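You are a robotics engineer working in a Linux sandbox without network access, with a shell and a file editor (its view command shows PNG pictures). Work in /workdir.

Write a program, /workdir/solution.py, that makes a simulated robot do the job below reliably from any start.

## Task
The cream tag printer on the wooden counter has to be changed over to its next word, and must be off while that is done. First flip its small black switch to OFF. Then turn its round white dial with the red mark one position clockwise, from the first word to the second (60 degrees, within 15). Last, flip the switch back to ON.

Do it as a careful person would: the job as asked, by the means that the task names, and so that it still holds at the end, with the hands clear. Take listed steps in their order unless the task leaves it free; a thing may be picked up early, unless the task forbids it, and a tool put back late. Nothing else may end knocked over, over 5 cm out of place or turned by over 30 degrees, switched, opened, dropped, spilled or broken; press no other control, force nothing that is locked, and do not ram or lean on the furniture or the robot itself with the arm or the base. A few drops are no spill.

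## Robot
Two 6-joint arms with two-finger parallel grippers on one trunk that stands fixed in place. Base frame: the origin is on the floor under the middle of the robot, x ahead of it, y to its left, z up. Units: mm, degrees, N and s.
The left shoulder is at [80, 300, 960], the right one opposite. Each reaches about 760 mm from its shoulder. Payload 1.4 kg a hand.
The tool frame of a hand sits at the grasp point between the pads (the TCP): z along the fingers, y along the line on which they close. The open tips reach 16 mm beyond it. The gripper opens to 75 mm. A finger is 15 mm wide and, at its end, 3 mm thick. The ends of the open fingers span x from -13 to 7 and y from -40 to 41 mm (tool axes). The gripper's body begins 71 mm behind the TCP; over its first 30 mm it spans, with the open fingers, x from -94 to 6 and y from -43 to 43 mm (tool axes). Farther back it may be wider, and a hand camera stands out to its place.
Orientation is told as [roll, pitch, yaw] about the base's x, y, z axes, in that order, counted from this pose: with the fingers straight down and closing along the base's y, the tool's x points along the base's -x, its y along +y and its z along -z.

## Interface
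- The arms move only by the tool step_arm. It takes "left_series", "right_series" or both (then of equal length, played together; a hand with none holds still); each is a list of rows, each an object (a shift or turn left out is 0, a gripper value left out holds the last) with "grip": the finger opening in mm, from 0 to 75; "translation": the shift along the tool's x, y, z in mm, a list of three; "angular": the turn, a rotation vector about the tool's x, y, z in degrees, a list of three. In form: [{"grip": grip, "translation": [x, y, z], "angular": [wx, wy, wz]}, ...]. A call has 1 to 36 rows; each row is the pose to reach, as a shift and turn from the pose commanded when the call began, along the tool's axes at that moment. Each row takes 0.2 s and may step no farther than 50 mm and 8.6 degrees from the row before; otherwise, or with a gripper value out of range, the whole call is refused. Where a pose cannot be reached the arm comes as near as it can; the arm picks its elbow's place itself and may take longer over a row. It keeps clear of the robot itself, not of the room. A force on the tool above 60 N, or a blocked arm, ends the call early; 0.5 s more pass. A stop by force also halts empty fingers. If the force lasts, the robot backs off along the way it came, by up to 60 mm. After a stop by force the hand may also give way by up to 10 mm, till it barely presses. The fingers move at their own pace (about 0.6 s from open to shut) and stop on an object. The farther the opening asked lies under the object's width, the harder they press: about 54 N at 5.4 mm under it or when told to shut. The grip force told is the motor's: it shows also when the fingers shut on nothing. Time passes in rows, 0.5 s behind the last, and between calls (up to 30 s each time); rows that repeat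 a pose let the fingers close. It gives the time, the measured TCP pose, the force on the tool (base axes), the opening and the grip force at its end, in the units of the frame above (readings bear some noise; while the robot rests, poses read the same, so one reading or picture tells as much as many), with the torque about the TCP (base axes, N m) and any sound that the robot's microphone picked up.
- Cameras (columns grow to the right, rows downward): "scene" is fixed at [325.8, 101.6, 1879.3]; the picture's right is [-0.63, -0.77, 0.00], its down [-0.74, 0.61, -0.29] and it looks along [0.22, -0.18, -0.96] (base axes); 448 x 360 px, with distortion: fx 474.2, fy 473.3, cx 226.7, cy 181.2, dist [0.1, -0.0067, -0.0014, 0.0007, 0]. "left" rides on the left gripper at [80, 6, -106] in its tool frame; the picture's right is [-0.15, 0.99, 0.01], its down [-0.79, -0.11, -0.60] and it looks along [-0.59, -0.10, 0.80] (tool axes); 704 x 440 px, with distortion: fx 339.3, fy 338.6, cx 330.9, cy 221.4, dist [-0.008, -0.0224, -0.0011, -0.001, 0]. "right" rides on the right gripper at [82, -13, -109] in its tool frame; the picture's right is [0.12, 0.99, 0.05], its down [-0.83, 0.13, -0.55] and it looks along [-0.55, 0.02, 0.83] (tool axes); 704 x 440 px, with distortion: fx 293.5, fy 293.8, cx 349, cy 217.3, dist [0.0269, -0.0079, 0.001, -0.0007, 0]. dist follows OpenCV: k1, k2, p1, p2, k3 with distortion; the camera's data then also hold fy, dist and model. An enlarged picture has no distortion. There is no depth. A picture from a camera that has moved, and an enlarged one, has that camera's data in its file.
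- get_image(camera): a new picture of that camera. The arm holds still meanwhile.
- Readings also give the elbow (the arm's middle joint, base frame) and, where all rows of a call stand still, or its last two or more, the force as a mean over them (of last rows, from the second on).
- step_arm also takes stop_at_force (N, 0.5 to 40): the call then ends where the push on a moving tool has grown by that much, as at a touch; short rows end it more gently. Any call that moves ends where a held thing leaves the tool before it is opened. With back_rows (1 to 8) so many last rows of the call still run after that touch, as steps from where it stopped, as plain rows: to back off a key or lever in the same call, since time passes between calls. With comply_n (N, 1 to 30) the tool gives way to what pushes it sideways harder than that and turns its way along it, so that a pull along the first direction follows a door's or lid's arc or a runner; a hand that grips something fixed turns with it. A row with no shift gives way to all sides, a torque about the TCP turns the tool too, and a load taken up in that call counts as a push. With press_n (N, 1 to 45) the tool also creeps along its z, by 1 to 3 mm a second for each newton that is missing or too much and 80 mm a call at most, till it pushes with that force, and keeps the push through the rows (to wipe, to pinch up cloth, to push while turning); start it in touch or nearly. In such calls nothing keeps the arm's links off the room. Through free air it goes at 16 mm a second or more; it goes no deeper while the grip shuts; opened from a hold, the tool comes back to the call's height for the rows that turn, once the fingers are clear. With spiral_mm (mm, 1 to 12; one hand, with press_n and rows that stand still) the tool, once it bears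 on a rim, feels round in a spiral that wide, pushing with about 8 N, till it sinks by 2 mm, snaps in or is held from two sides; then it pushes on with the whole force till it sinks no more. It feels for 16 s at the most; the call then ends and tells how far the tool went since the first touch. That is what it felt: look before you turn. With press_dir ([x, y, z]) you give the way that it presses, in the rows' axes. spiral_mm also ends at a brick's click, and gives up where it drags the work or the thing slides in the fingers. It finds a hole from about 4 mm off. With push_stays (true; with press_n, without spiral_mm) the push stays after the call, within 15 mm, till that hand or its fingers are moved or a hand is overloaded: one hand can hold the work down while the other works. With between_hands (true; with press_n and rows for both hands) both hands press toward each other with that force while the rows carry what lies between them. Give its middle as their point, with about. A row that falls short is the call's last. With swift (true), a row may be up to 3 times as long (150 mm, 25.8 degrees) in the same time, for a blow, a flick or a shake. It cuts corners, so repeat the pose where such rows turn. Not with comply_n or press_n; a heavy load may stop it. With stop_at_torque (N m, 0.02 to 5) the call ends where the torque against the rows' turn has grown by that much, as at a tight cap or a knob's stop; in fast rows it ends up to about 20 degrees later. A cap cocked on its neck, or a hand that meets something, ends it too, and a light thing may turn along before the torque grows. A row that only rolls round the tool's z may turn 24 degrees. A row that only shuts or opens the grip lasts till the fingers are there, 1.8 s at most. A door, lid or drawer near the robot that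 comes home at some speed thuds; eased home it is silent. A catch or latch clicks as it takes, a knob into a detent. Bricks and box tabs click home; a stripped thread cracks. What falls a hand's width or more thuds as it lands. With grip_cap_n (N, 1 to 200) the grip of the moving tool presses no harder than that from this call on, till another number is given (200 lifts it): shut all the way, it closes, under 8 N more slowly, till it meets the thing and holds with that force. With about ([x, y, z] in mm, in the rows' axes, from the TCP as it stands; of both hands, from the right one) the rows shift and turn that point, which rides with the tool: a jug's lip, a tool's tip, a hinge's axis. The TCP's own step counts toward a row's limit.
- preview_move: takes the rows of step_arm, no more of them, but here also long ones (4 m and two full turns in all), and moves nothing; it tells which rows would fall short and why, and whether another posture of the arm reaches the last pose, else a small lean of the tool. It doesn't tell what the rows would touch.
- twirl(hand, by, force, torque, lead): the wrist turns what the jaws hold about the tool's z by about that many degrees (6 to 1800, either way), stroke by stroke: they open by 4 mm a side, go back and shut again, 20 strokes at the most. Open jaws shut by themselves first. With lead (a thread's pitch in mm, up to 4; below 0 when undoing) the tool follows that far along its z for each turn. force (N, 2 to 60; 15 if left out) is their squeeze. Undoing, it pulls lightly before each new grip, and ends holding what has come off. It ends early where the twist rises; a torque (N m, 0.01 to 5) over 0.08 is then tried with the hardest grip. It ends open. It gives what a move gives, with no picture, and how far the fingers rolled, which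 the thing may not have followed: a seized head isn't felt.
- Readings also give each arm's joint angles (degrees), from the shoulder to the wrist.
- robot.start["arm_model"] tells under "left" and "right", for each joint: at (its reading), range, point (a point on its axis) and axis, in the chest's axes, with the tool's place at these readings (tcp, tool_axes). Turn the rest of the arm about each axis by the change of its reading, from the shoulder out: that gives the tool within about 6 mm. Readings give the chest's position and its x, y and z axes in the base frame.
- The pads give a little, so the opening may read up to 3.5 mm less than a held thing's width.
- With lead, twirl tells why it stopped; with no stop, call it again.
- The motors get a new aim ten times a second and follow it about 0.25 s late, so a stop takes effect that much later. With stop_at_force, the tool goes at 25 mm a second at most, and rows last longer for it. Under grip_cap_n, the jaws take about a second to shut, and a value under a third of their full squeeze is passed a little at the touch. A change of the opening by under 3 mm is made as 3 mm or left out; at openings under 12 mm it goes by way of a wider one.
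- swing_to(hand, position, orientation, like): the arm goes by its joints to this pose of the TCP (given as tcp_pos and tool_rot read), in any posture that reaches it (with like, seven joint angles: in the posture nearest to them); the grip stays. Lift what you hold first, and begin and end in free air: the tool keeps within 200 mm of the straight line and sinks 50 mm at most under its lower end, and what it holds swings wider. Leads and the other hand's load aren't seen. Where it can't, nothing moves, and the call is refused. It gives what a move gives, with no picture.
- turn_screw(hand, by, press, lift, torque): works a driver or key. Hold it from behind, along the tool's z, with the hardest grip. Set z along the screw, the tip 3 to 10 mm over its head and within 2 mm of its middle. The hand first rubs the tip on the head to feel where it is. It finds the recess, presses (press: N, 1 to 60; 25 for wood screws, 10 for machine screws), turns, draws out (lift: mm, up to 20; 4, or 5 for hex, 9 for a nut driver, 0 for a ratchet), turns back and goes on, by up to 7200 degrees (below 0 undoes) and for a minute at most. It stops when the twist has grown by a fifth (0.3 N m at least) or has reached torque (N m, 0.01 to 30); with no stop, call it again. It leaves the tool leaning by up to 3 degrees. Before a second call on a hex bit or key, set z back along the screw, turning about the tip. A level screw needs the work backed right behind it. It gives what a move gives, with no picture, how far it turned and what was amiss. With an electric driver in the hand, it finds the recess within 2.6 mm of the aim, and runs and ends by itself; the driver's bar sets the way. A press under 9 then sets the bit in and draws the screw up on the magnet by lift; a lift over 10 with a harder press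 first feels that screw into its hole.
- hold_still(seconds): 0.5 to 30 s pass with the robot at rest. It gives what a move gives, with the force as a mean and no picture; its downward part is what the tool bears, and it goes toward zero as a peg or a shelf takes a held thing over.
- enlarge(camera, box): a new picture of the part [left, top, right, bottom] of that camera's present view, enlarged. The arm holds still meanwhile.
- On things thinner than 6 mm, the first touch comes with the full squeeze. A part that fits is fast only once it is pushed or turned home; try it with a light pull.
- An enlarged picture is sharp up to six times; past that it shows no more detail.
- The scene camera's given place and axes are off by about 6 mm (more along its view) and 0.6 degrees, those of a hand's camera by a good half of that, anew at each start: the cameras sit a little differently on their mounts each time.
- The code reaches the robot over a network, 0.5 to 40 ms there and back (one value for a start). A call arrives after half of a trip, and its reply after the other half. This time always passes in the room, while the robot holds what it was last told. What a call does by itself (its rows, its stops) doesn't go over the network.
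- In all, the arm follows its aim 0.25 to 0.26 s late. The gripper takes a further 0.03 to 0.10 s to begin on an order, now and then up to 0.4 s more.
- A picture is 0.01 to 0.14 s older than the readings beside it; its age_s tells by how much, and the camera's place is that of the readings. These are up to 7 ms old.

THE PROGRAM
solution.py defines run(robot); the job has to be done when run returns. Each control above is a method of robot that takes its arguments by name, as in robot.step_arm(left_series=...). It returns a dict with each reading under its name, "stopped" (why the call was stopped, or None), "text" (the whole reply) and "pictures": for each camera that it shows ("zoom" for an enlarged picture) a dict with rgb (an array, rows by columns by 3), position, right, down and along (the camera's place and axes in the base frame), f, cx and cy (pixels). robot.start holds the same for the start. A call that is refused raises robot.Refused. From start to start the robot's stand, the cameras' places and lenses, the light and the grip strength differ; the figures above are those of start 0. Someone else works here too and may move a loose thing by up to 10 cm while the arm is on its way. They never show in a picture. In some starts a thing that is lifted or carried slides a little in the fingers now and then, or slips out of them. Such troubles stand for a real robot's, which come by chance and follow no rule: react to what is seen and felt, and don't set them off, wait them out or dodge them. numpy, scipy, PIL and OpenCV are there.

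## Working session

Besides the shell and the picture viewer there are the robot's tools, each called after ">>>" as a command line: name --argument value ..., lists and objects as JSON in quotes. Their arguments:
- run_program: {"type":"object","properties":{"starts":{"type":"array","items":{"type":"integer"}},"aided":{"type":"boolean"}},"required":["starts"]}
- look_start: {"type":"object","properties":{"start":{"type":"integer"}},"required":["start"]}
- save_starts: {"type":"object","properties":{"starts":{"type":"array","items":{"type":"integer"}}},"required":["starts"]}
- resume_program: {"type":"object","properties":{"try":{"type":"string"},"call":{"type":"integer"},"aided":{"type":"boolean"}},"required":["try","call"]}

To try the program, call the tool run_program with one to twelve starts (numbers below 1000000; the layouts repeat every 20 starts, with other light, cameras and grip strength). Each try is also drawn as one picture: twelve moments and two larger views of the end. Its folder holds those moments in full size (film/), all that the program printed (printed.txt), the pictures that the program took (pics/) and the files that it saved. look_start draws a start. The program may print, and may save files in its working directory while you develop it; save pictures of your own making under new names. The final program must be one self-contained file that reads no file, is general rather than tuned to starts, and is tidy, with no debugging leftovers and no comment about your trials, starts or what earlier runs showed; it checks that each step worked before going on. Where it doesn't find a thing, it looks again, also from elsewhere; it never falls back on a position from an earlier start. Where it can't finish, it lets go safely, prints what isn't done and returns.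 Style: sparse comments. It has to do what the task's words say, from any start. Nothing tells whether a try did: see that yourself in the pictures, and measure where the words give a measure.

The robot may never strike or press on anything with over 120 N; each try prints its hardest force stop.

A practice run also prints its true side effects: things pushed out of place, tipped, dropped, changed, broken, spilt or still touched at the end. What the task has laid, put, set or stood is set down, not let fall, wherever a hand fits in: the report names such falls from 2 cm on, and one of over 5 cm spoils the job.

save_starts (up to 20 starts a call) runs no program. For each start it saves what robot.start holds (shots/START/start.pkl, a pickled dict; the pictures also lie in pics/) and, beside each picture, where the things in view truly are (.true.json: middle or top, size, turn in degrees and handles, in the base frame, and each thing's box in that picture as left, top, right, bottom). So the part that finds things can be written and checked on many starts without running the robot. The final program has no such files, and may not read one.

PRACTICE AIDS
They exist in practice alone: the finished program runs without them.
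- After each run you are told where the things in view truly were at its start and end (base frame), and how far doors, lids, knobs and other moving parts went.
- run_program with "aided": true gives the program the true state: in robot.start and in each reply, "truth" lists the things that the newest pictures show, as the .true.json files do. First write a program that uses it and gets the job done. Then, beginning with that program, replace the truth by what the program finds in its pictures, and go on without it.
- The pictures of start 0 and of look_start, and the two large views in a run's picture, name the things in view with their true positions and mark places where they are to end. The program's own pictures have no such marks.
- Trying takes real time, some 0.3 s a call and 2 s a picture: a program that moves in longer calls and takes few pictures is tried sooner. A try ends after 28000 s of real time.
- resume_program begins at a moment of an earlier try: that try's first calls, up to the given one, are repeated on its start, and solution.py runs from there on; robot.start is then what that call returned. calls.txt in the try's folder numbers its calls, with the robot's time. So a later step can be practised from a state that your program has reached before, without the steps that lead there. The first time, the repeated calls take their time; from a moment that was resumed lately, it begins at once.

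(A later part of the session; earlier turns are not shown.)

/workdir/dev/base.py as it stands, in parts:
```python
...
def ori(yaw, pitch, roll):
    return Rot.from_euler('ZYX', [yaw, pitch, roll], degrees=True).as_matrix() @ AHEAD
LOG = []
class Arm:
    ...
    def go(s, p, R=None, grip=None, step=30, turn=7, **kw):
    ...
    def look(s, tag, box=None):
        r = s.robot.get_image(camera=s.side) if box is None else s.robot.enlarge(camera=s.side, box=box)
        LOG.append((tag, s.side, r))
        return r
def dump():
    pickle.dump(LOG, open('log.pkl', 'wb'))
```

View /workdir/dev/right.png

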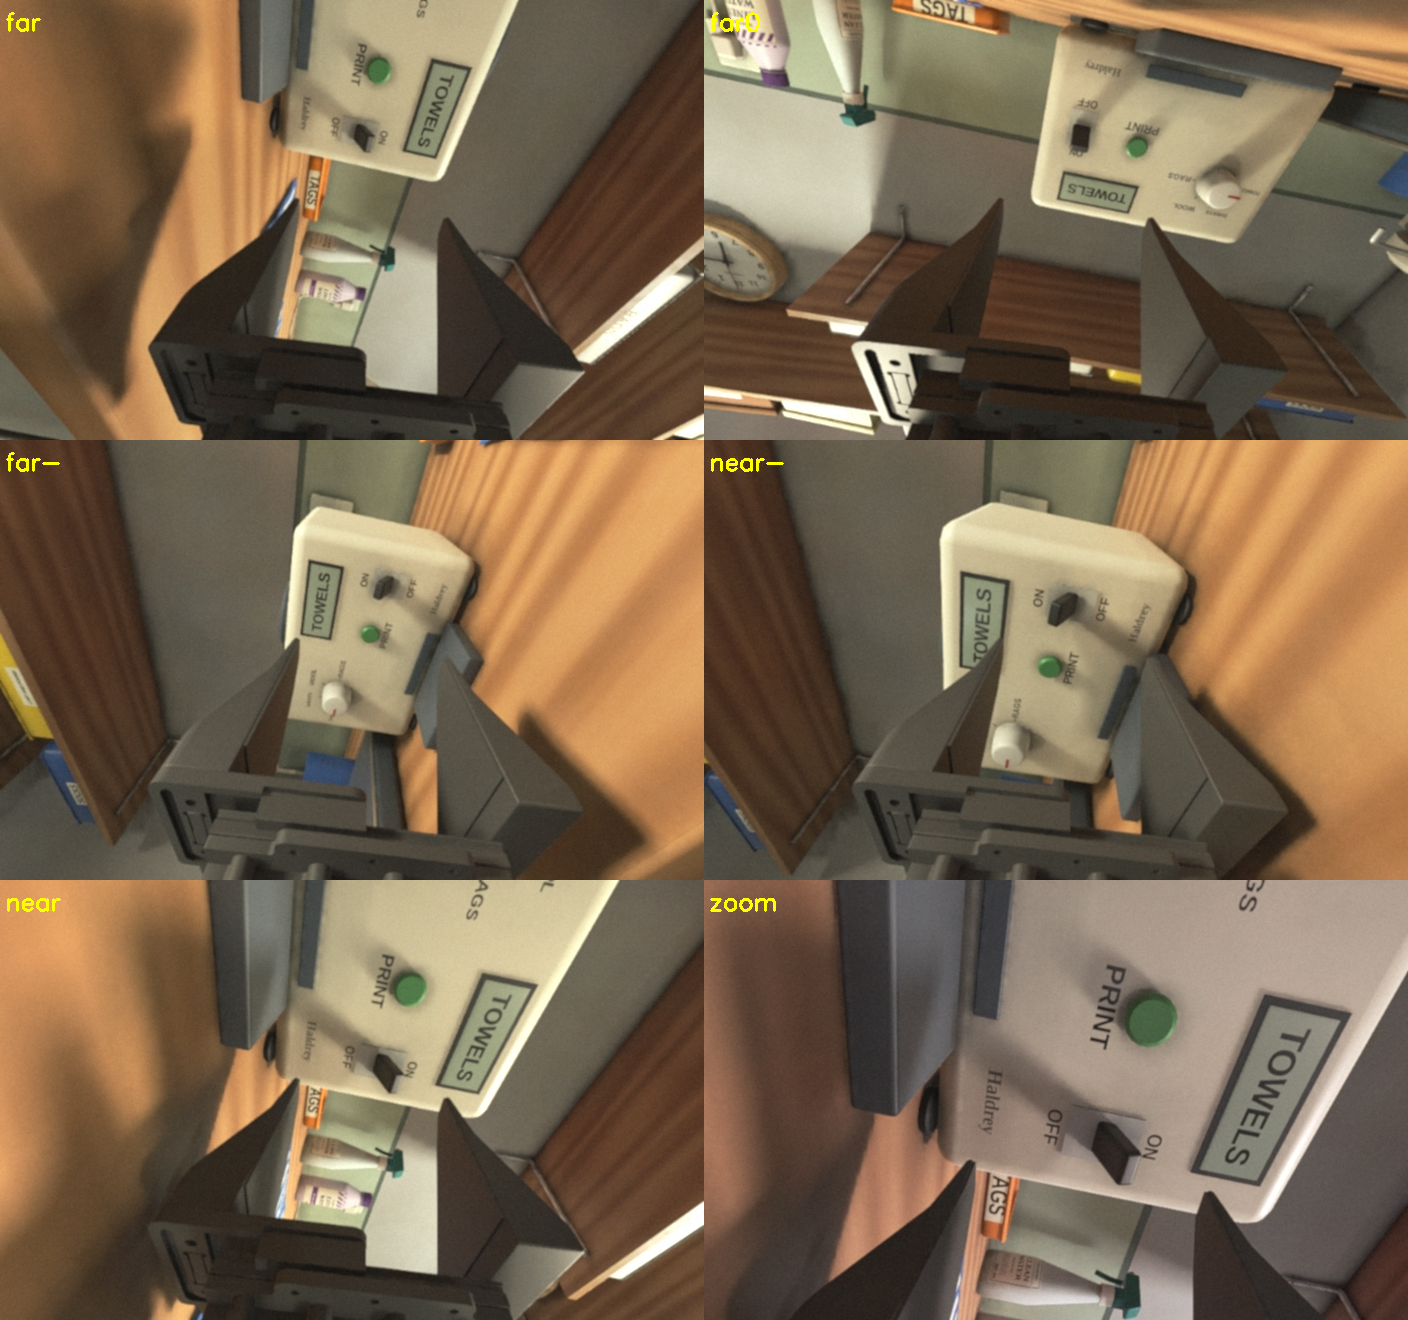

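View /workdir/dev/left.png

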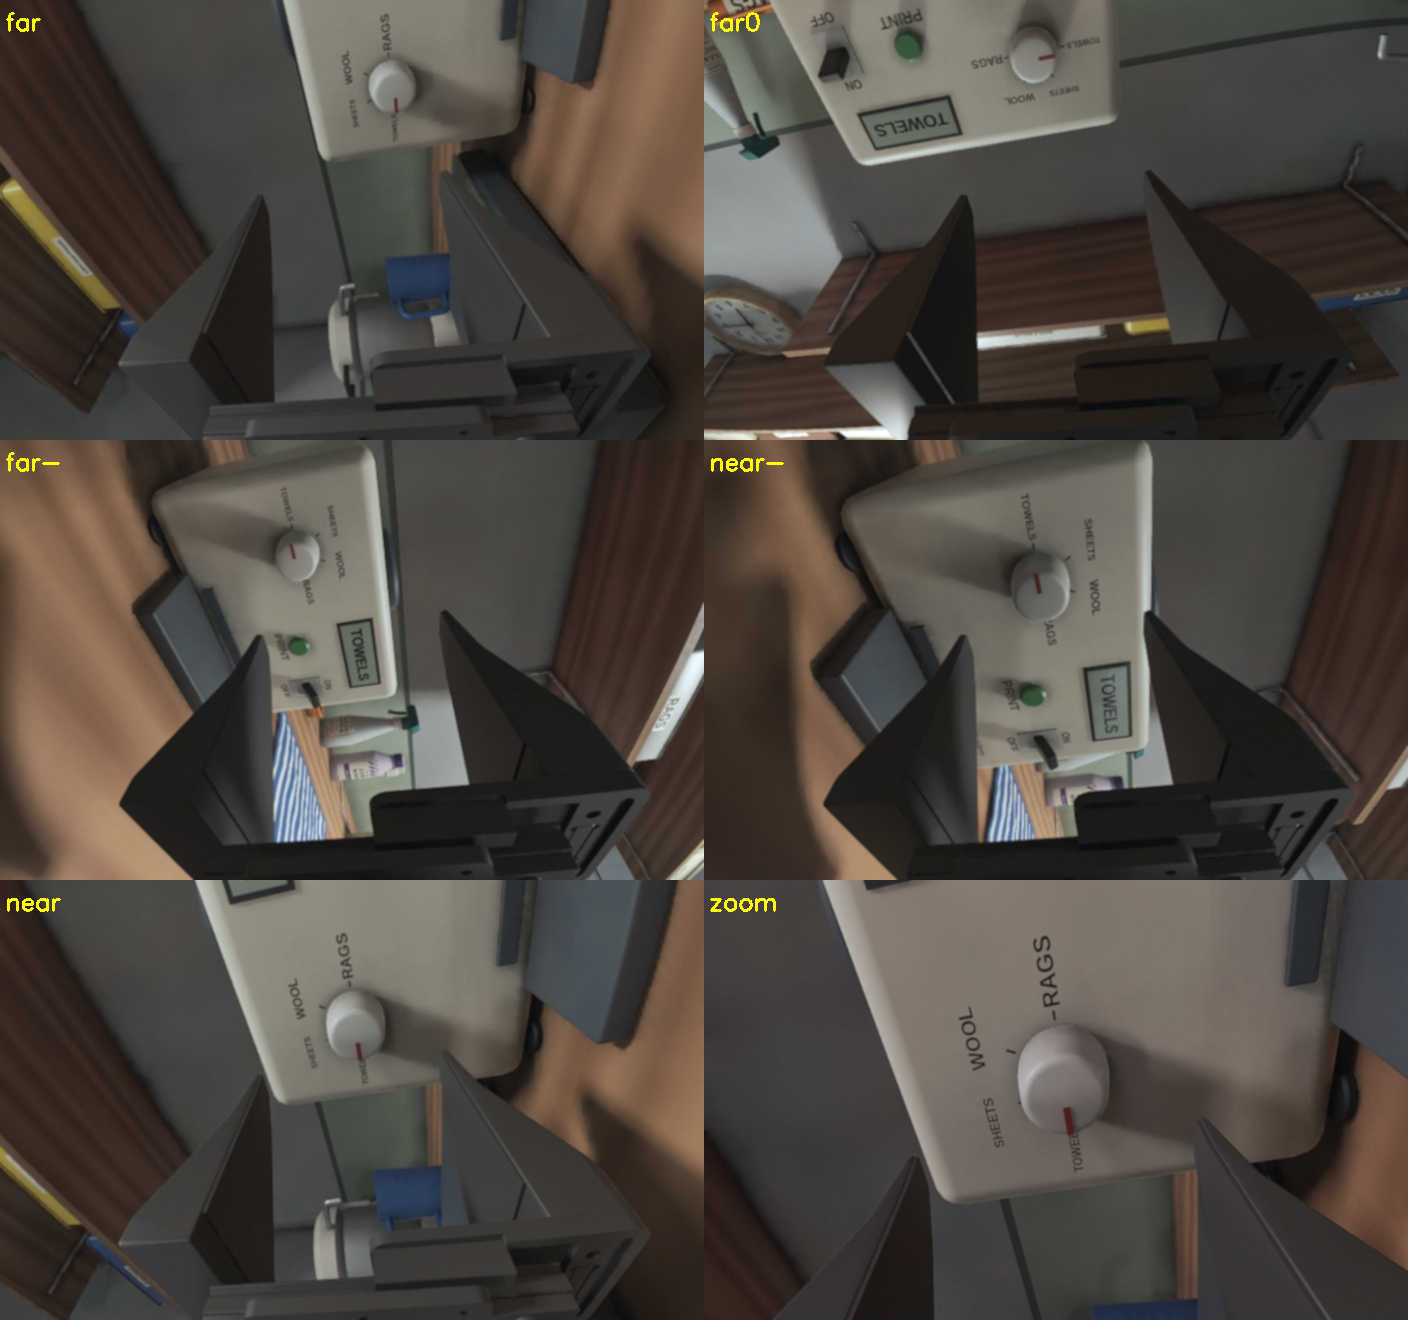

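View /workdir/runs/003_start0/film.png

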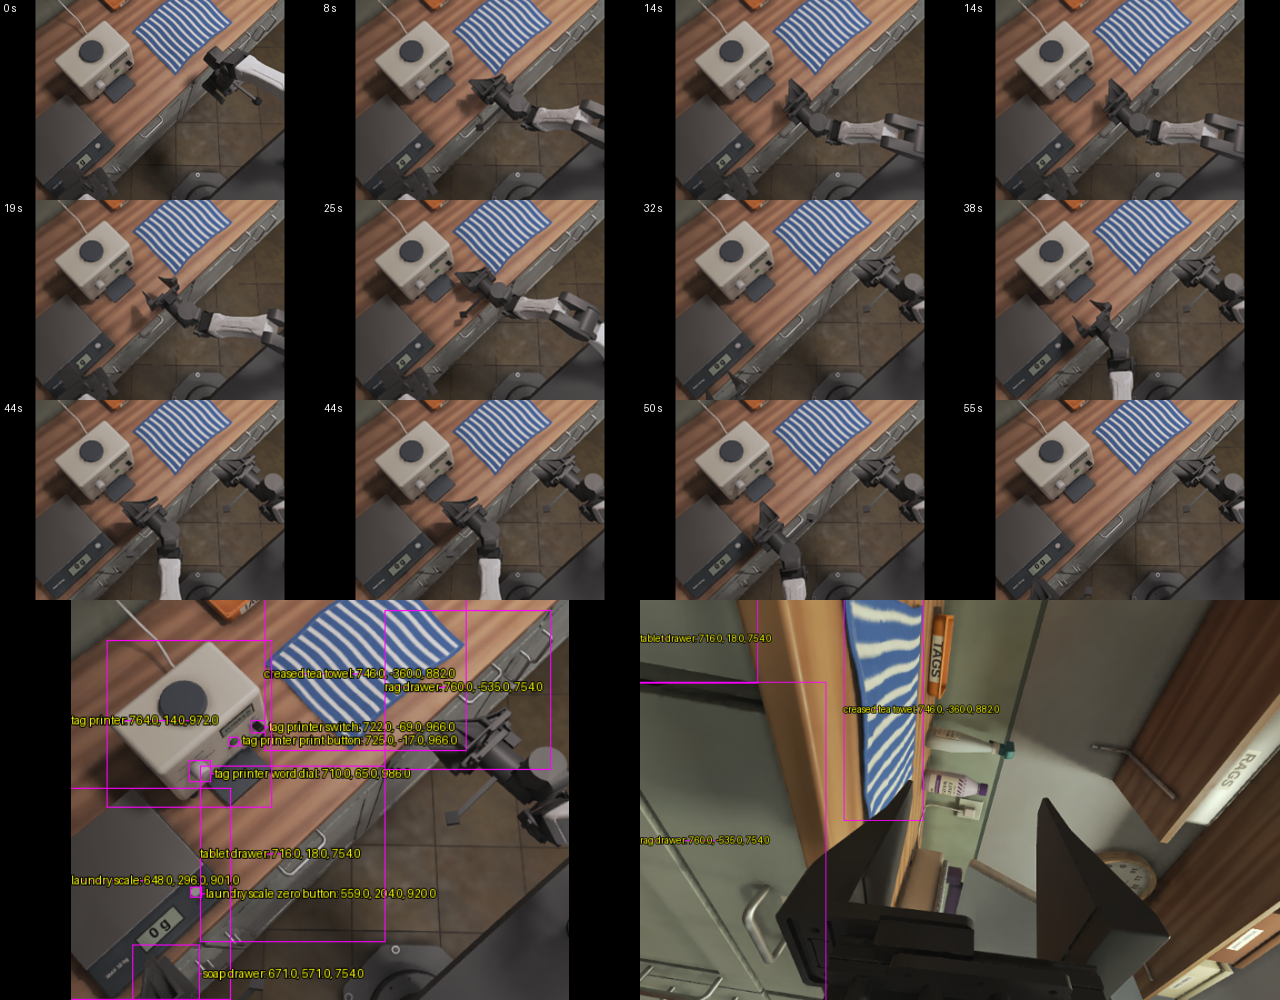

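```bash
cd /workdir; cat > dev/fing0.py <<'E'
import pickle,cv2,numpy as np
from scipy.spatial.transform import Rotation as R
R0=np.diag([-1,1,-1.])
ims=[]
for i in range(10):
    s=pickle.load(open(f'shots/{i}/start.pkl','rb'))
    for h in ['left','right']:
        p=s['pictures'][h]
        Rt=R.from_euler('xyz',s[h+'_tool_rot'],degrees=True).as_matrix()@R0
        C=np.array([p['right'],p['down'],p['along']])
        P=np.array([[0,37.5,16],[0,-37.5,16],[0,37.5,0],[0,-37.5,0.]])@Rt.T+s[h+'_tcp_pos']
        K=np.array([[p['f'],0,p['cx']],[0,p['fy'],p['cy']],[0,0,1]])
        uv=cv2.projectPoints((P-p['position'])@C.T,np.zeros(3),np.zeros(3),K,p['dist'])[0][:,0]
        im=p['rgb'][:,:,::-1].copy()
        for k,q in enumerate(uv): cv2.circle(im,tuple(np.round(q).astype(int)),1,(0,0,255) if k<2 else (0,255,0),-1)
        c=uv.mean(0).astype(int)
        ims.append(cv2.resize(im[c[1]-45:c[1]+95,c[0]-140:c[0]+140],None,fx=1.5,fy=1.5))
cv2.imwrite('dev/f.png',np.vstack([np.hstack(ims[r*4:r*4+4]) for r in range(5)]))
E
python3 dev/fing0.py
cat dev/base.py > solution.py; cat >> solution.py <<'E'
def run(robot):
    T = {o['name']: o for o in robot.start['truth']}
    LOG.append(('start', None, robot.start))
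    sw = np.array(T['tag printer switch']['pivot']); di = np.array(T['tag printer word dial']['pivot'])
    u = di - sw; yaw = np.degrees(np.arctan2(-u[0], u[1]))
    B = Rot.from_euler('z', yaw, degrees=True).as_matrix() @ np.array([[0, 0, -1], [-1, 0, 0], [0, 1, 0]])
    O = di - B @ [-55, 105, 0]
    sc = robot.start['pictures']['scene']
    def scene(tag, P, half):
        c = np.array([sc['right'], sc['down'], sc['along']]) @ (P - sc['position'])
        x, y = c[:2] / c[2] * sc['f'] + [sc['cx'], sc['cy']]
        LOG.append((tag, 'scene', robot.enlarge(camera='scene', box=[int(max(0, x - half)), int(max(0, y - half)), int(min(448, x + half)), int(min(360, y + half))])))
    scene('printer', O + B @ [0, 90, 0], 70)
    for side, X, Y, roll, sg in (('right', 80, 80, 90, 1), ('left', -55, 105, -105, -1)):
        a = Arm(robot, side)
        def at(tag, x, y, z, rl=roll, grip=None):
            a.go(O + B @ [x, y, z], ori(yaw, 0, rl), grip=grip); r = a.look(tag); r['arm'] = a.r
        p0, R0 = a.cp.copy(), a.cR.copy()
        a.go(p0 + [0, 0, 120])
        a.go(p0 + [80, 0, 160], ori(0, 0, roll))
        park = a.cp.copy()
        at('survey', 10 if sg > 0 else 50, 105, 150)
        at('mid', 20 if sg > 0 else 30, 100, 90)
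        at('near', X, Y + 5, 75)
        scene('hand', a.p + a.R @ [0, 0, -40], 45)
        if sg > 0:
            a.go(a.cp, grip=30); r = a.look('half'); r['arm'] = a.r
            a.go(a.cp, grip=0); r = a.look('shut'); r['arm'] = a.r
        else:
            at('rolled', X, Y + 10, 75, -50)
        a.go(park, grip=75)
    dump()
E
```

```text
(no output)
```

View /workdir/dev/f.png

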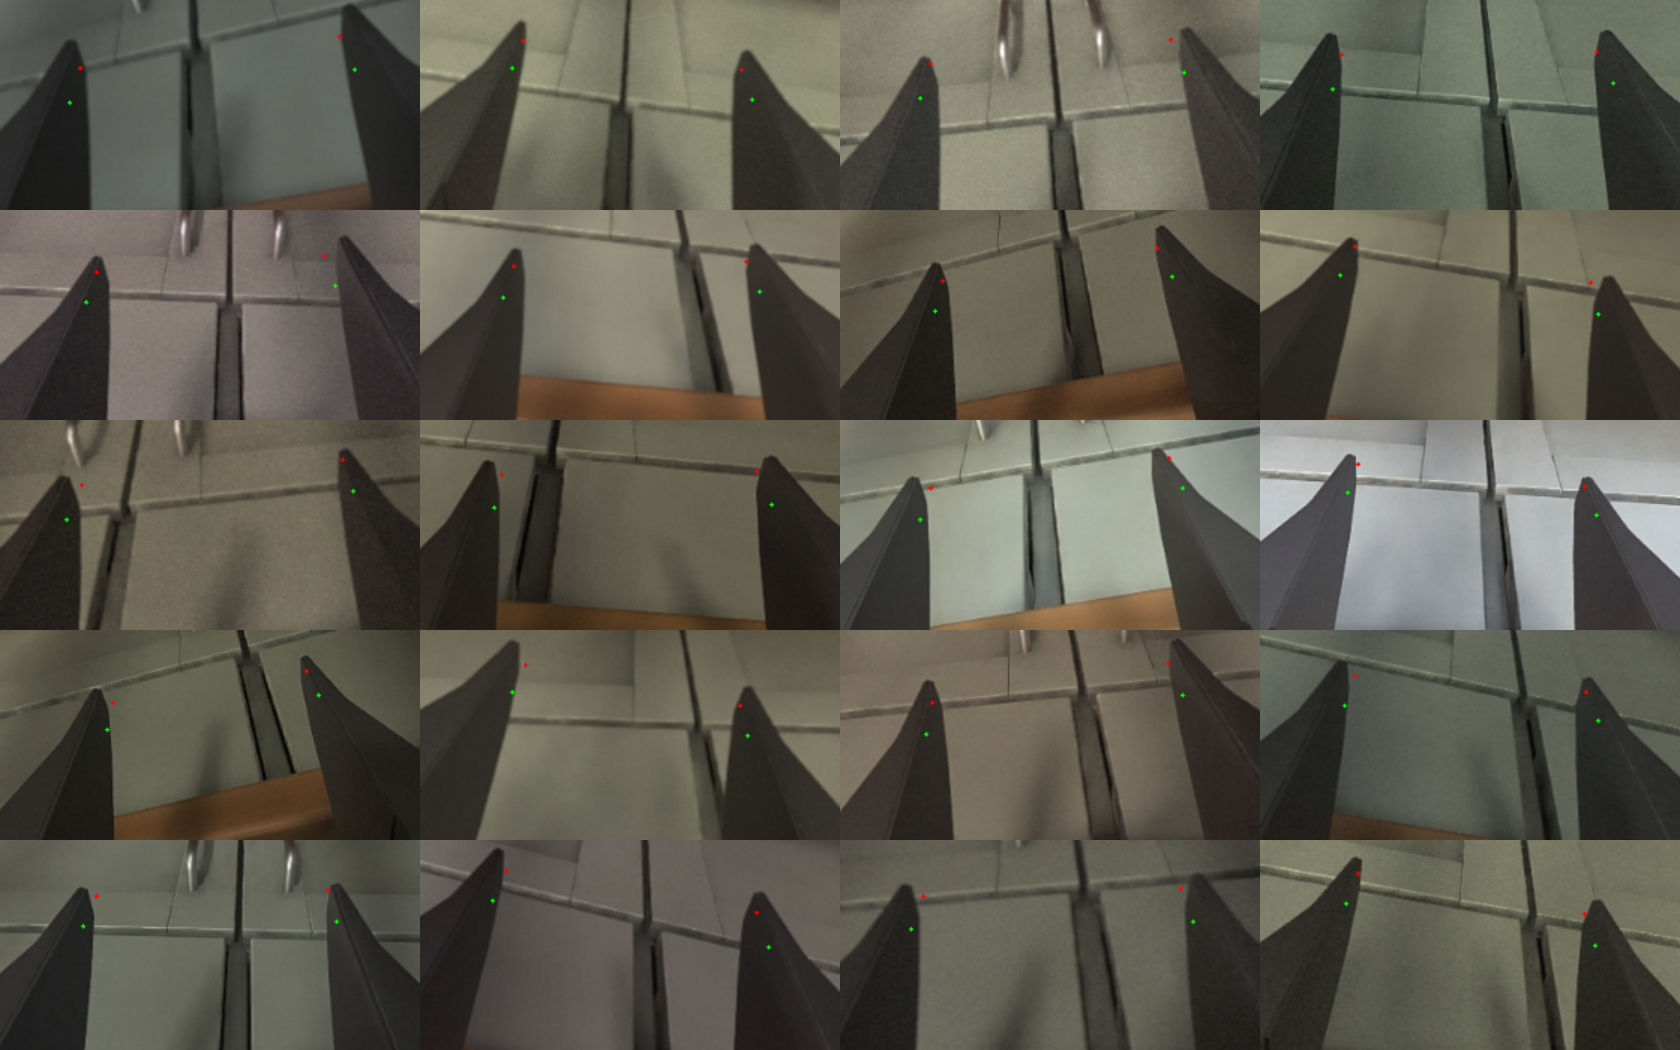

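>>> run_program --starts '[1,2,3,4]' --aided true

```text
start 1: the program ran to its end; ended at 32 s after 27 calls; force stops 0; side effects: none; picture: runs/004_start1/film.png
truly, at the start (base frame, mm): tag printer switch middle [743.0, -85.0, 959.0], turned to 50.0 degrees (shut 0.0, open 50.0); tag printer word dial middle [748.0, 50.0, 979.0], turned to 0.0 degrees (shut 0.0, open 180.0); laundry scale zero button middle [615.0, 206.0, 913.0], slid to -0.0 (shut 0.0, open 3.0); laundry scale middle [716.0, 286.0, 894.0], turned -93.0 degrees; creased tea towel middle [731.0, -376.0, 875.0], its own corners [[604.0, -193.0, 875.0], [587.0, -533.0, 875.0], [849.0, -554.0, 875.0], [865.0, -214.0, 875.0]], 100% lying open; rag drawer middle [722.0, -552.0, 747.0], slid to -0.0 (shut 0.0, open 368.0); tag printer print button middle [753.0, -34.0, 959.0], slid to -0.0 (shut 0.0, open 3.0)
truly, at the end (base frame, mm): tag printer switch middle [743.0, -85.0, 959.0], turned to 50.0 degrees (shut 0.0, open 50.0); tag printer word dial middle [748.0, 50.0, 979.0], turned to 0.0 degrees (shut 0.0, open 180.0); laundry scale zero button middle [615.0, 206.0, 913.0], slid to -0.0 (shut 0.0, open 3.0); laundry scale middle [716.0, 286.0, 894.0], turned -93.0 degrees; creased tea towel middle [731.0, -376.0, 875.0], its own corners [[604.0, -193.0, 875.0], [587.0, -533.0, 875.0], [849.0, -554.0, 875.0], [865.0, -214.0, 875.0]], 100% lying open; tag printer print button middle [753.0, -34.0, 959.0], slid to -0.0 (shut 0.0, open 3.0); measuring jug middle [711.0, 627.0, 945.0], turned 177.0 degrees; rag drawer middle [722.0, -552.0, 747.0], slid to -0.0 (shut 0.0, open 368.0); tag printer middle [795.0, -8.0, 965.0], turned -93.0 degrees
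truly, parts that move: tag printer switch turns from 0 (shut) to 50 (open) degrees: 50 at the start, 50 to 50 on the way, 50 at the end; tag printer word dial turns from 0 (shut) to 180 (open) degrees: 0 at the start, 0 to 0 on the way, 0 at the end; laundry scale zero button slides from 0 (shut) to 3 (open) mm: -0 at the start, -0 to -0 on the way, -0 at the end; rag drawer slides from 0 (shut) to 368 (open) mm: -0 at the start, -0 to -0 on the way, -0 at the end; tag printer print button slides from 0 (shut) to 3 (open) mm: -0 at the start, -0 to -0 on the way, -0 at the end; tablet drawer slides from 0 (shut) to 368 (open) mm: 0 at the start, 0 to 0 on the way, 0 at the end
right go [ 398.9 -299.4 1004.2] err [-1.  -0.9 -1.4] [-0.   0.1 -0.1] F [-7.6, 0.3, -4.9] [0.0, -0.09, -0.05] w 75.0 None [] []
right go [ 478.9 -299.4 1044.2] err [ 0.5 -0.8  4.8] [-0.3 -0.5  0.1] F [0.0, -1.8, 4.0] [-0.05, 0.18, 0.1] w 75.0 None [] []
right go [607.3  -9.3 979. ] err [-1.5 -1.2  4.4] [ 0.5 -0.4  0.1] F [-7.0, -5.4, 2.0] [0.11, -0.09, 0.1] w 75.0 None [] []
right go [666.8 -21.9 974. ] err [-2.4 -0.7  7.3] [ 0.4 -0.5 -0.2] F [-7.3, -2.9, 1.1] [0.11, -0.06, -0.06] w 75.0 None [] []
right go [679.1 -82.5 959. ] err [1.5 0.5 3.2] [-0.1  0.1 -0.3] F [1.5, 1.7, 2.2] [-0.03, 0.13, -0.05] w 75.0 None [] []
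right go [679.1 -82.5 959. ] err [1.5 0.4 4.2] [-0.  -0.1 -0.2] F [0.7, 0.3, 0.9] [-0.06, 0.1, 0.0] w 30.2 None [] []
right go [679.1 -82.5 959. ] err [1.2 0.4 5. ] [ 0.1 -0.3 -0.2] F [0.4, 0.8, 1.0] [-0.04, 0.06, 0.02] w 0.0 None [] []
right go [ 478.9 -299.4 1044.2] err [ 2.7 -0.3  0.1] [-0.5 -0.2 -0.3] F [3.8, 0.9, -1.5] [-0.05, -0.07, -0.09] w 75.0 None [] []
left go [ 399.1  299.5 1004.8] err [-1.  -1.4 -0.3] [-0.  -0.1 -0.1] F [-8.6, 0.3, -4.6] [-0.01, -0.08, -0.04] w 75.0 None [] []
left go [ 479.1  299.5 1044.8] err [1.  1.  2.9] [ 0.5 -0.2  0.1] F [-0.9, 1.2, 2.7] [0.05, 0.09, -0.1] w 75.0 None [] []
left go [605.5 -49.2 979. ] err [-1.5  1.4  6.4] [-0.5 -0.4 -0.1] F [-7.3, 6.0, 2.4] [-0.06, -0.1, -0.06] w 75.0 None [] []
left go [666.3 -31.9 974. ] err [-2.6  0.3  6.7] [-0.4 -0.5  0.2] F [-7.1, 4.1, 2.7] [-0.06, -0.08, 0.04] w 75.0 None [] []
left go [685.1  52.3 984. ] err [  1.5  -0.7 -10.2] [0.5 1.  0.3] F [9.5, -3.3, -3.2] [0.05, 0.09, 0.05] w 75.0 None [] []
left go [685.1  52.3 989. ] err [ -0.3   1.3 -14.4] [ 0.4  1.  -0. ] F [-1.1, 0.6, -2.3] [-0.13, -0.07, -0.05] w 75.0 None [] []
left go [ 479.1  299.5 1044.8] err [ 3.2 -1.3  1. ] [ 0.4 -0.5  0.2] F [3.8, 0.8, -1.7] [0.01, -0.1, 0.05] w 75.0 None [] []

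start 2: the program ran to its end; ended at 31 s after 27 calls; force stops 0; side effects: none; picture: runs/004_start2/film.png
truly, at the start (base frame, mm): tag printer switch middle [701.0, -90.0, 963.0], turned to 50.0 degrees (shut 0.0, open 50.0); tag printer word dial middle [714.0, 44.0, 983.0], turned to 0.0 degrees (shut 0.0, open 180.0); laundry scale zero button middle [591.0, 209.0, 916.0], slid to -0.0 (shut 0.0, open 3.0); creased tea towel middle [669.0, -380.0, 878.0], its own corners [[554.0, -189.0, 879.0], [516.0, -527.0, 879.0], [776.0, -564.0, 879.0], [814.0, -226.0, 879.0]], 100% lying open; laundry scale middle [697.0, 282.0, 898.0], turned -96.0 degrees; rag drawer middle [650.0, -555.0, 751.0], slid to -0.0 (shut 0.0, open 368.0); tag printer print button middle [714.0, -39.0, 963.0], slid to -0.0 (shut 0.0, open 3.0)
truly, at the end (base frame, mm): tag printer switch middle [701.0, -90.0, 963.0], turned to 50.0 degrees (shut 0.0, open 50.0); tag printer word dial middle [714.0, 44.0, 983.0], turned to 0.0 degrees (shut 0.0, open 180.0); laundry scale zero button middle [591.0, 209.0, 916.0], slid to -0.0 (shut 0.0, open 3.0); laundry scale middle [697.0, 282.0, 898.0], turned -96.0 degrees; creased tea towel middle [669.0, -380.0, 878.0], its own corners [[554.0, -189.0, 879.0], [516.0, -527.0, 879.0], [776.0, -564.0, 879.0], [814.0, -226.0, 879.0]], 100% lying open; tag printer print button middle [714.0, -39.0, 963.0], slid to -0.0 (shut 0.0, open 3.0); measuring jug middle [714.0, 623.0, 948.0], turned 174.0 degrees; rag drawer middle [650.0, -555.0, 751.0], slid to -0.0 (shut 0.0, open 368.0); tag printer middle [757.0, -16.0, 969.0], turned -96.0 degrees
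truly, parts that move: tag printer switch turns from 0 (shut) to 50 (open) degrees: 50 at the start, 50 to 50 on the way, 50 at the end; tag printer word dial turns from 0 (shut) to 180 (open) degrees: 0 at the start, 0 to 0 on the way, 0 at the end; laundry scale zero button slides from 0 (shut) to 3 (open) mm: -0 at the start, -0 to -0 on the way, -0 at the end; rag drawer slides from 0 (shut) to 368 (open) mm: -0 at the start, -0 to -0 on the way, -0 at the end; tag printer print button slides from 0 (shut) to 3 (open) mm: -0 at the start, -0 to -0 on the way, -0 at the end; tablet drawer slides from 0 (shut) to 368 (open) mm: 0 at the start, 0 to 0 on the way, 0 at the end
right go [ 396.7 -301.1 1004.3] err [-1.3 -0.5 -1. ] [ 0.   0.1 -0.2] F [-6.8, 0.7, -4.6] [0.03, -0.06, -0.02] w 74.9 None [] []
right go [ 476.7 -301.1 1044.3] err [ 0.8 -1.3  3.6] [-0.2 -0.5  0. ] F [1.3, -1.3, 3.5] [-0.04, 0.11, 0.11] w 74.9 None [] []
right go [569.7  -4.9 983. ] err [-1.  -3.1  4.5] [ 0.7 -0.6  0.1] F [-5.0, -4.9, 2.1] [0.06, -0.04, 0.1] w 74.9 None [] []
right go [628.2 -21.5 978. ] err [-2.3 -1.5  4.5] [ 0.5 -0.6 -0.2] F [-6.6, -3.5, 1.9] [0.04, -0.08, -0.07] w 74.9 None [] []
right go [636.4 -82.8 963. ] err [ 0.1  2.  -6.3] [-0.3  0.7 -0.2] F [3.3, 1.2, -2.2] [-0.07, 0.09, -0.06] w 74.9 None [] []
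right go [636.4 -82.8 963. ] err [-0.1  1.9 -5.6] [-0.2  0.5 -0.3] F [2.4, 2.2, -2.5] [-0.02, 0.0, -0.01] w 30.4 None [] []
right go [636.4 -82.8 963. ] err [-0.2  2.  -5.6] [-0.2  0.5 -0.3] F [2.3, 1.2, -1.8] [-0.05, 0.02, -0.01] w 0.0 None [] []
right go [ 476.7 -301.1 1044.3] err [-0.3 -1.1  1.3] [-0.4 -0.5 -0.2] F [5.4, 0.4, -2.0] [-0.05, -0.1, -0.07] w 74.9 None [] []
left go [ 397.4  301.  1005.6] err [ 0.5  0.  -2.4] [ 0.   0.1 -0. ] F [-4.5, 0.1, -3.1] [-0.01, -0.11, -0.02] w 74.9 None [] []
left go [ 477.4  301.  1045.6] err [0.7 1.2 2.6] [ 0.4 -0.1  0. ] F [1.1, 1.9, 2.5] [-0.02, 0.12, -0.06] w 74.9 None [] []
left go [565.3 -44.7 983. ] err [-1.2  3.8  6.1] [-0.5 -0.7  0.1] F [-4.4, 5.4, 3.3] [-0.1, -0.06, -0.06] w 74.9 None [] []
left go [627.1 -31.5 978. ] err [-2.7  1.4  8.1] [-0.4 -0.8  0.2] F [-5.7, 3.8, 1.7] [-0.05, -0.08, 0.05] w 74.9 None [] []
left go [651.5  51.3 988. ] err [ 1.3 -0.5 -7.1] [0.6 0.5 0.3] F [0.8, -1.3, -1.9] [-0.01, -0.02, 0.08] w 74.9 None [] []
left go [651.5  51.3 993. ] err [ -0.5   1.1 -12. ] [ 0.   0.9 -0. ] F [0.2, 0.2, -4.0] [-0.1, -0.07, 0.01] w 74.9 None [] []
left go [ 477.4  301.  1045.6] err [ 3.3 -0.7  1.6] [ 0.2 -0.5  0.1] F [7.4, -0.5, -1.8] [0.03, -0.08, 0.1] w 74.9 None [] []

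start 3: the program ran to its end; ended at 31 s after 27 calls; force stops 0; side effects: none; picture: runs/004_start3/film.png
truly, at the start (base frame, mm): tag printer switch middle [695.0, -71.0, 969.0], turned to 50.0 degrees (shut 0.0, open 50.0); tag printer word dial middle [692.0, 64.0, 989.0], turned to 0.0 degrees (shut 0.0, open 180.0); laundry scale zero button middle [550.0, 212.0, 923.0], slid to -0.0 (shut 0.0, open 3.0); laundry scale middle [646.0, 298.0, 904.0], turned -89.0 degrees; creased tea towel middle [699.0, -363.0, 885.0], its own corners [[562.0, -187.0, 885.0], [565.0, -527.0, 885.0], [827.0, -533.0, 885.0], [824.0, -193.0, 885.0]], 100% lying open; rag drawer middle [701.0, -539.0, 757.0], slid to -0.0 (shut 0.0, open 368.0); measuring jug middle [622.0, 638.0, 956.0], turned -179.0 degrees; soap drawer middle [688.0, 571.0, 757.0], slid to 0.0 (shut 0.0, open 368.0); tag printer print button middle [701.0, -19.0, 969.0], slid to -0.0 (shut 0.0, open 3.0); tablet drawer middle [694.0, 16.0, 757.0], slid to 0.0 (shut 0.0, open 368.0)
truly, at the end (base frame, mm): tag printer switch middle [695.0, -71.0, 969.0], turned to 50.0 degrees (shut 0.0, open 50.0); tag printer word dial middle [692.0, 64.0, 989.0], turned to 0.0 degrees (shut 0.0, open 180.0); laundry scale zero button middle [550.0, 212.0, 923.0], slid to -0.0 (shut 0.0, open 3.0); laundry scale middle [646.0, 298.0, 904.0], turned -89.0 degrees; creased tea towel middle [699.0, -363.0, 885.0], its own corners [[562.0, -187.0, 885.0], [565.0, -527.0, 885.0], [827.0, -533.0, 885.0], [824.0, -193.0, 885.0]], 100% lying open; tag printer print button middle [701.0, -19.0, 969.0], slid to -0.0 (shut 0.0, open 3.0); measuring jug middle [622.0, 638.0, 956.0], turned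 -179.0 degrees; tag printer middle [742.0, 9.0, 975.0], turned -89.0 degrees; rag drawer middle [701.0, -539.0, 757.0], slid to -0.0 (shut 0.0, open 368.0)
truly, parts that move: tag printer switch turns from 0 (shut) to 50 (open) degrees: 50 at the start, 50 to 50 on the way, 50 at the end; tag printer word dial turns from 0 (shut) to 180 (open) degrees: 0 at the start, 0 to 0 on the way, 0 at the end; laundry scale zero button slides from 0 (shut) to 3 (open) mm: -0 at the start, -0 to -0 on the way, -0 at the end; rag drawer slides from 0 (shut) to 368 (open) mm: -0 at the start, -0 to -0 on the way, -0 at the end; soap drawer slides from 0 (shut) to 368 (open) mm: 0 at the start, 0 to 0 on the way, 0 at the end; tag printer print button slides from 0 (shut) to 3 (open) mm: -0 at the start, -0 to -0 on the way, -0 at the end; tablet drawer slides from 0 (shut) to 368 (open) mm: 0 at the start, 0 to 0 on the way, 0 at the end
right go [ 396.6 -302.7 1004.2] err [-1.3  0.  -3.4] [-0.   0.3 -0. ] F [-4.3, 0.4, -3.3] [0.03, -0.04, 0.01] w 75.0 None [] []
right go [ 476.6 -302.7 1044.2] err [ 0.5 -0.2  3.2] [-0.5 -0.2  0.2] F [-3.2, 0.5, 3.4] [-0.02, 0.15, -0.04] w 75.0 None [] []
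right go [555.   -3.2 989. ] err [-1.8 -1.6  5.4] [ 1.2 -0.3  0.2] F [-5.2, -5.1, 2.2] [0.15, -0.11, 0.07] w 75.0 None [] []
right go [615.1 -12.3 984. ] err [-2.7 -0.5  5.6] [ 1.  -0.4 -0.2] F [-6.5, -3.1, 1.6] [0.13, -0.14, -0.08] w 75.0 None [] []
right go [631.  -72.1 969. ] err [1.  0.9 7.4] [ 0.5 -0.2 -0.2] F [0.0, 1.4, 0.8] [-0.03, 0.09, -0.06] w 75.0 None [] []
right go [631.  -72.1 969. ] err [0.6 1.6 7.5] [ 0.5 -0.5 -0.1] F [2.2, 0.1, 1.8] [-0.01, 0.04, -0.04] w 30.1 None [] []
right go [631.  -72.1 969. ] err [0.6 1.5 7.3] [ 0.5 -0.5 -0.1] F [1.5, 0.0, 1.5] [-0.03, 0.05, -0.02] w 0.0 None [] []
right go [ 476.6 -302.7 1044.2] err [-0.6 -0.1  0.5] [-0.5 -0.7 -0.3] F [4.5, 0.3, -2.7] [-0.1, -0.13, -0.11] w 75.0 None [] []
left go [ 393.4  297.5 1013.2] err [-2.2 -0.6 -9.1] [ 0.   0.6 -0.1] F [-6.5, 0.2, -4.0] [-0.01, -0.06, 0.0] w 75.0 None [] []
left go [ 473.4  297.5 1053.2] err [-0.2  0.1 -3.6] [ 0.2 -0.3 -0.3] F [0.0, 0.8, 3.3] [0.01, 0.12, -0.04] w 75.0 None [] []
left go [555.6 -43.2 989. ] err [-2.8  1.4 -0.2] [-0.8 -0.6 -0.4] F [-4.4, 4.0, 1.9] [-0.06, -0.04, -0.03] w 75.0 None [] []
left go [615.3 -22.3 984. ] err [-2.1  3.4  0.2] [-0.7 -0.7  0.1] F [-7.0, 5.4, 4.1] [-0.09, -0.13, 0.1] w 75.0 None [] []
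left go [629.   62.9 994. ] err [  0.9  -0.3 -11.3] [0.2 0.6 0.4] F [6.9, -3.9, -3.8] [0.01, 0.07, 0.09] w 75.0 None [] []
left go [629.   62.9 999. ] err [ -1.7   1.6 -16.6] [ 0.1  0.7 -0.2] F [0.9, 0.4, -1.6] [-0.09, -0.11, -0.04] w 75.0 None [] []
left go [ 473.4  297.5 1053.2] err [ 2.5  0.5 -1.9] [ 0.1 -0.8  0.3] F [3.2, -0.9, 0.9] [0.02, -0.11, 0.1] w 75.0 None [] []

start 4: the program ran to its end; ended at 31 s after 27 calls; force stops 0; side effects: none; picture: runs/004_start4/film.png
truly, at the start (base frame, mm): tag printer switch middle [688.0, -171.0, 958.0], turned to 50.0 degrees (shut 0.0, open 50.0); tag printer word dial middle [699.0, -36.0, 978.0], turned to 0.0 degrees (shut 0.0, open 180.0); laundry scale zero button middle [573.0, 126.0, 912.0], slid to -0.0 (shut 0.0, open 3.0); laundry scale middle [677.0, 202.0, 893.0], turned -95.0 degrees; creased tea towel middle [663.0, -461.0, 874.0], its own corners [[544.0, -273.0, 874.0], [513.0, -611.0, 874.0], [773.0, -644.0, 874.0], [804.0, -305.0, 874.0]], 100% lying open; tag printer print button middle [700.0, -120.0, 958.0], slid to -0.0 (shut 0.0, open 3.0); measuring jug middle [688.0, 542.0, 948.0], turned 175.0 degrees; tablet drawer middle [697.0, -84.0, 746.0], slid to 0.0 (shut 0.0, open 368.0); soap drawer middle [746.0, 469.0, 746.0], slid to 0.0 (shut 0.0, open 368.0); tag printer middle [744.0, -96.0, 964.0], turned -95.0 degrees; rag drawer middle [647.0, -637.0, 746.0], slid to -0.0 (shut 0.0, open 368.0)
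truly, at the end (base frame, mm): tag printer switch middle [688.0, -171.0, 958.0], turned to 50.0 degrees (shut 0.0, open 50.0); tag printer word dial middle [699.0, -36.0, 978.0], turned to 0.0 degrees (shut 0.0, open 180.0); laundry scale zero button middle [573.0, 126.0, 912.0], slid to -0.0 (shut 0.0, open 3.0); tag printer print button middle [700.0, -120.0, 958.0], slid to -0.0 (shut 0.0, open 3.0); creased tea towel middle [663.0, -461.0, 874.0], its own corners [[544.0, -273.0, 874.0], [513.0, -611.0, 874.0], [773.0, -644.0, 874.0], [804.0, -305.0, 874.0]], 100% lying open; laundry scale middle [677.0, 202.0, 893.0], turned -95.0 degrees; measuring jug middle [688.0, 542.0, 948.0], turned 175.0 degrees; tag printer middle [744.0, -96.0, 964.0], turned -95.0 degrees; tablet drawer middle [697.0, -84.0, 746.0], slid to 0.0 (shut 0.0, open 368.0); water still switch middle [825.0, 515.0, 911.0], turned to -0.0 degrees (shut 0.0, open 50.0)
truly, parts that move: tag printer switch turns from 0 (shut) to 50 (open) degrees: 50 at the start, 50 to 50 on the way, 50 at the end; tag printer word dial turns from 0 (shut) to 180 (open) degrees: 0 at the start, 0 to 0 on the way, 0 at the end; laundry scale zero button slides from 0 (shut) to 3 (open) mm: -0 at the start, -0 to -0 on the way, -0 at the end; tag printer print button slides from 0 (shut) to 3 (open) mm: -0 at the start, -0 to -0 on the way, -0 at the end; tablet drawer slides from 0 (shut) to 368 (open) mm: 0 at the start, 0 to 0 on the way, 0 at the end; soap drawer slides from 0 (shut) to 368 (open) mm: 0 at the start, 0 to 0 on the way, 0 at the end; rag drawer slides from 0 (shut) to 368 (open) mm: -0 at the start, -0 to -0 on the way, -0 at the end; water still switch turns from 0 (shut) to 50 (open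) degrees: -0 at the start, -0 to -0 on the way, -0 at the end
right go [ 398.5 -303.2 1004.5] err [-3.  -0.2 -0.5] [0. 0. 0.] F [-4.9, -0.8, -3.2] [0.01, -0.05, 0.02] w 74.9 None [] []
right go [ 478.5 -303.2 1044.5] err [-0.1 -1.5  1.5] [-0.4 -0.4  0.3] F [-0.6, -1.1, 3.1] [-0.03, 0.12, 0.02] w 74.9 None [] []
right go [555.8 -88.5 978. ] err [-0.2 -1.9  1.8] [ 0.8 -0.6  0.2] F [-4.5, -3.6, 2.3] [0.06, -0.1, 0.08] w 74.9 None [] []
right go [ 614.7 -103.7  973. ] err [-3.6 -0.2  2.3] [ 0.3 -0.4 -0. ] F [-5.5, -1.5, 3.4] [0.05, 0.0, -0.03] w 74.9 None [] []
right go [ 624.3 -164.8  958. ] err [ 1.2 -1.6  4.2] [ 0.1 -0.4 -0.1] F [-1.8, 0.4, 3.6] [-0.03, 0.1, -0.06] w 74.9 None [] []
right go [ 624.3 -164.8  958. ] err [ 1.2 -1.7  4.3] [ 0.1 -0.4 -0.1] F [0.8, 1.0, 0.9] [0.0, 0.05, -0.03] w 30.4 None [] []
right go [ 624.3 -164.8  958. ] err [ 1.2 -1.7  4.3] [ 0.1 -0.4 -0.2] F [0.9, 0.7, 1.3] [-0.05, 0.01, -0.01] w 0.0 None [] []
right go [ 478.5 -303.2 1044.5] err [0.2 3.9 2.1] [-0.5 -0.4 -0.2] F [6.2, 1.8, -3.6] [-0.08, -0.1, -0.08] w 74.9 None [] []
left go [ 392.9  299.7 1010.5] err [-1.1 -0.5 -7.8] [ 0.   0.6 -0.1] F [-6.1, 0.5, -4.6] [0.01, -0.08, -0.04] w 74.9 None [] []
left go [ 472.9  299.7 1050.5] err [-0.2  0.9 -0.5] [ 0.4 -0.5  0. ] F [0.4, 0.2, 5.4] [0.04, 0.11, 0.02] w 74.9 None [] []
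left go [ 552.3 -128.3  978. ] err [1.5 4.4 4. ] [-0.8 -0.8 -0.1] F [-4.3, 5.5, 2.5] [-0.09, -0.01, -0.07] w 74.9 None [] []
left go [ 613.8 -113.7  973. ] err [-2.3  3.4  5.5] [-0.5 -0.8  0.2] F [-7.6, 6.7, 3.0] [-0.1, -0.09, 0.07] w 74.9 None [] []
left go [636.3 -30.4 983. ] err [-0.1 -1.9 -9.4] [0.6 0.2 0.2] F [6.2, -4.8, -2.7] [0.08, 0.03, 0.04] w 74.9 None [] []
left go [636.3 -30.4 988. ] err [ -0.2   2.6 -14.8] [ 0.2  0.4 -0. ] F [0.2, 1.5, -3.2] [-0.13, -0.04, -0.01] w 74.9 None [] []
left go [ 472.9  299.7 1050.5] err [2.1 2.2 0.3] [ 0.5 -1.   0.2] F [1.2, -0.9, -1.1] [0.08, -0.12, 0.08] w 74.9 None [] []
```

```bash
cd /workdir; python3 -c "
import pickle,cv2,numpy as np
rows=[]
for i in [1,2,3,4]:
    L=pickle.load(open(f'runs/004_start{i}/log.pkl','rb'))
    ims=[]
    for t,s,r in L[1:]:
        if s!='scene': continue
        im=list(r['pictures'].values())[0]['rgb'][:,:,::-1].copy(); print(im.shape)
        ims.append(cv2.resize(im,(440,360)))
    rows.append(np.vstack(ims))
cv2.imwrite('dev/a.png',np.hstack(rows))
rows=[]
for i in [1,2,3,4]:
    L=pickle.load(open(f'runs/004_start{i}/log.pkl','rb'))
    ims=[]
    for t,s,r in L[1:]:
        if (s,t) not in [('right','survey'),('right','half'),('right','shut'),('left','survey'),('left','rolled')]: continue
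        im=list(r['pictures'].values())[0]['rgb'][:280,130:570,::-1].copy()
        ims.append(im)
    rows.append(np.vstack(ims))
cv2.imwrite('dev/b.png',np.hstack(rows))
"
```

```text
(358, 448, 3)
(358, 448, 3)
(358, 448, 3)
(358, 448, 3)
(358, 448, 3)
(358, 448, 3)
(358, 448, 3)
(358, 448, 3)
(358, 448, 3)
(358, 448, 3)
(358, 448, 3)
(358, 448, 3)
```

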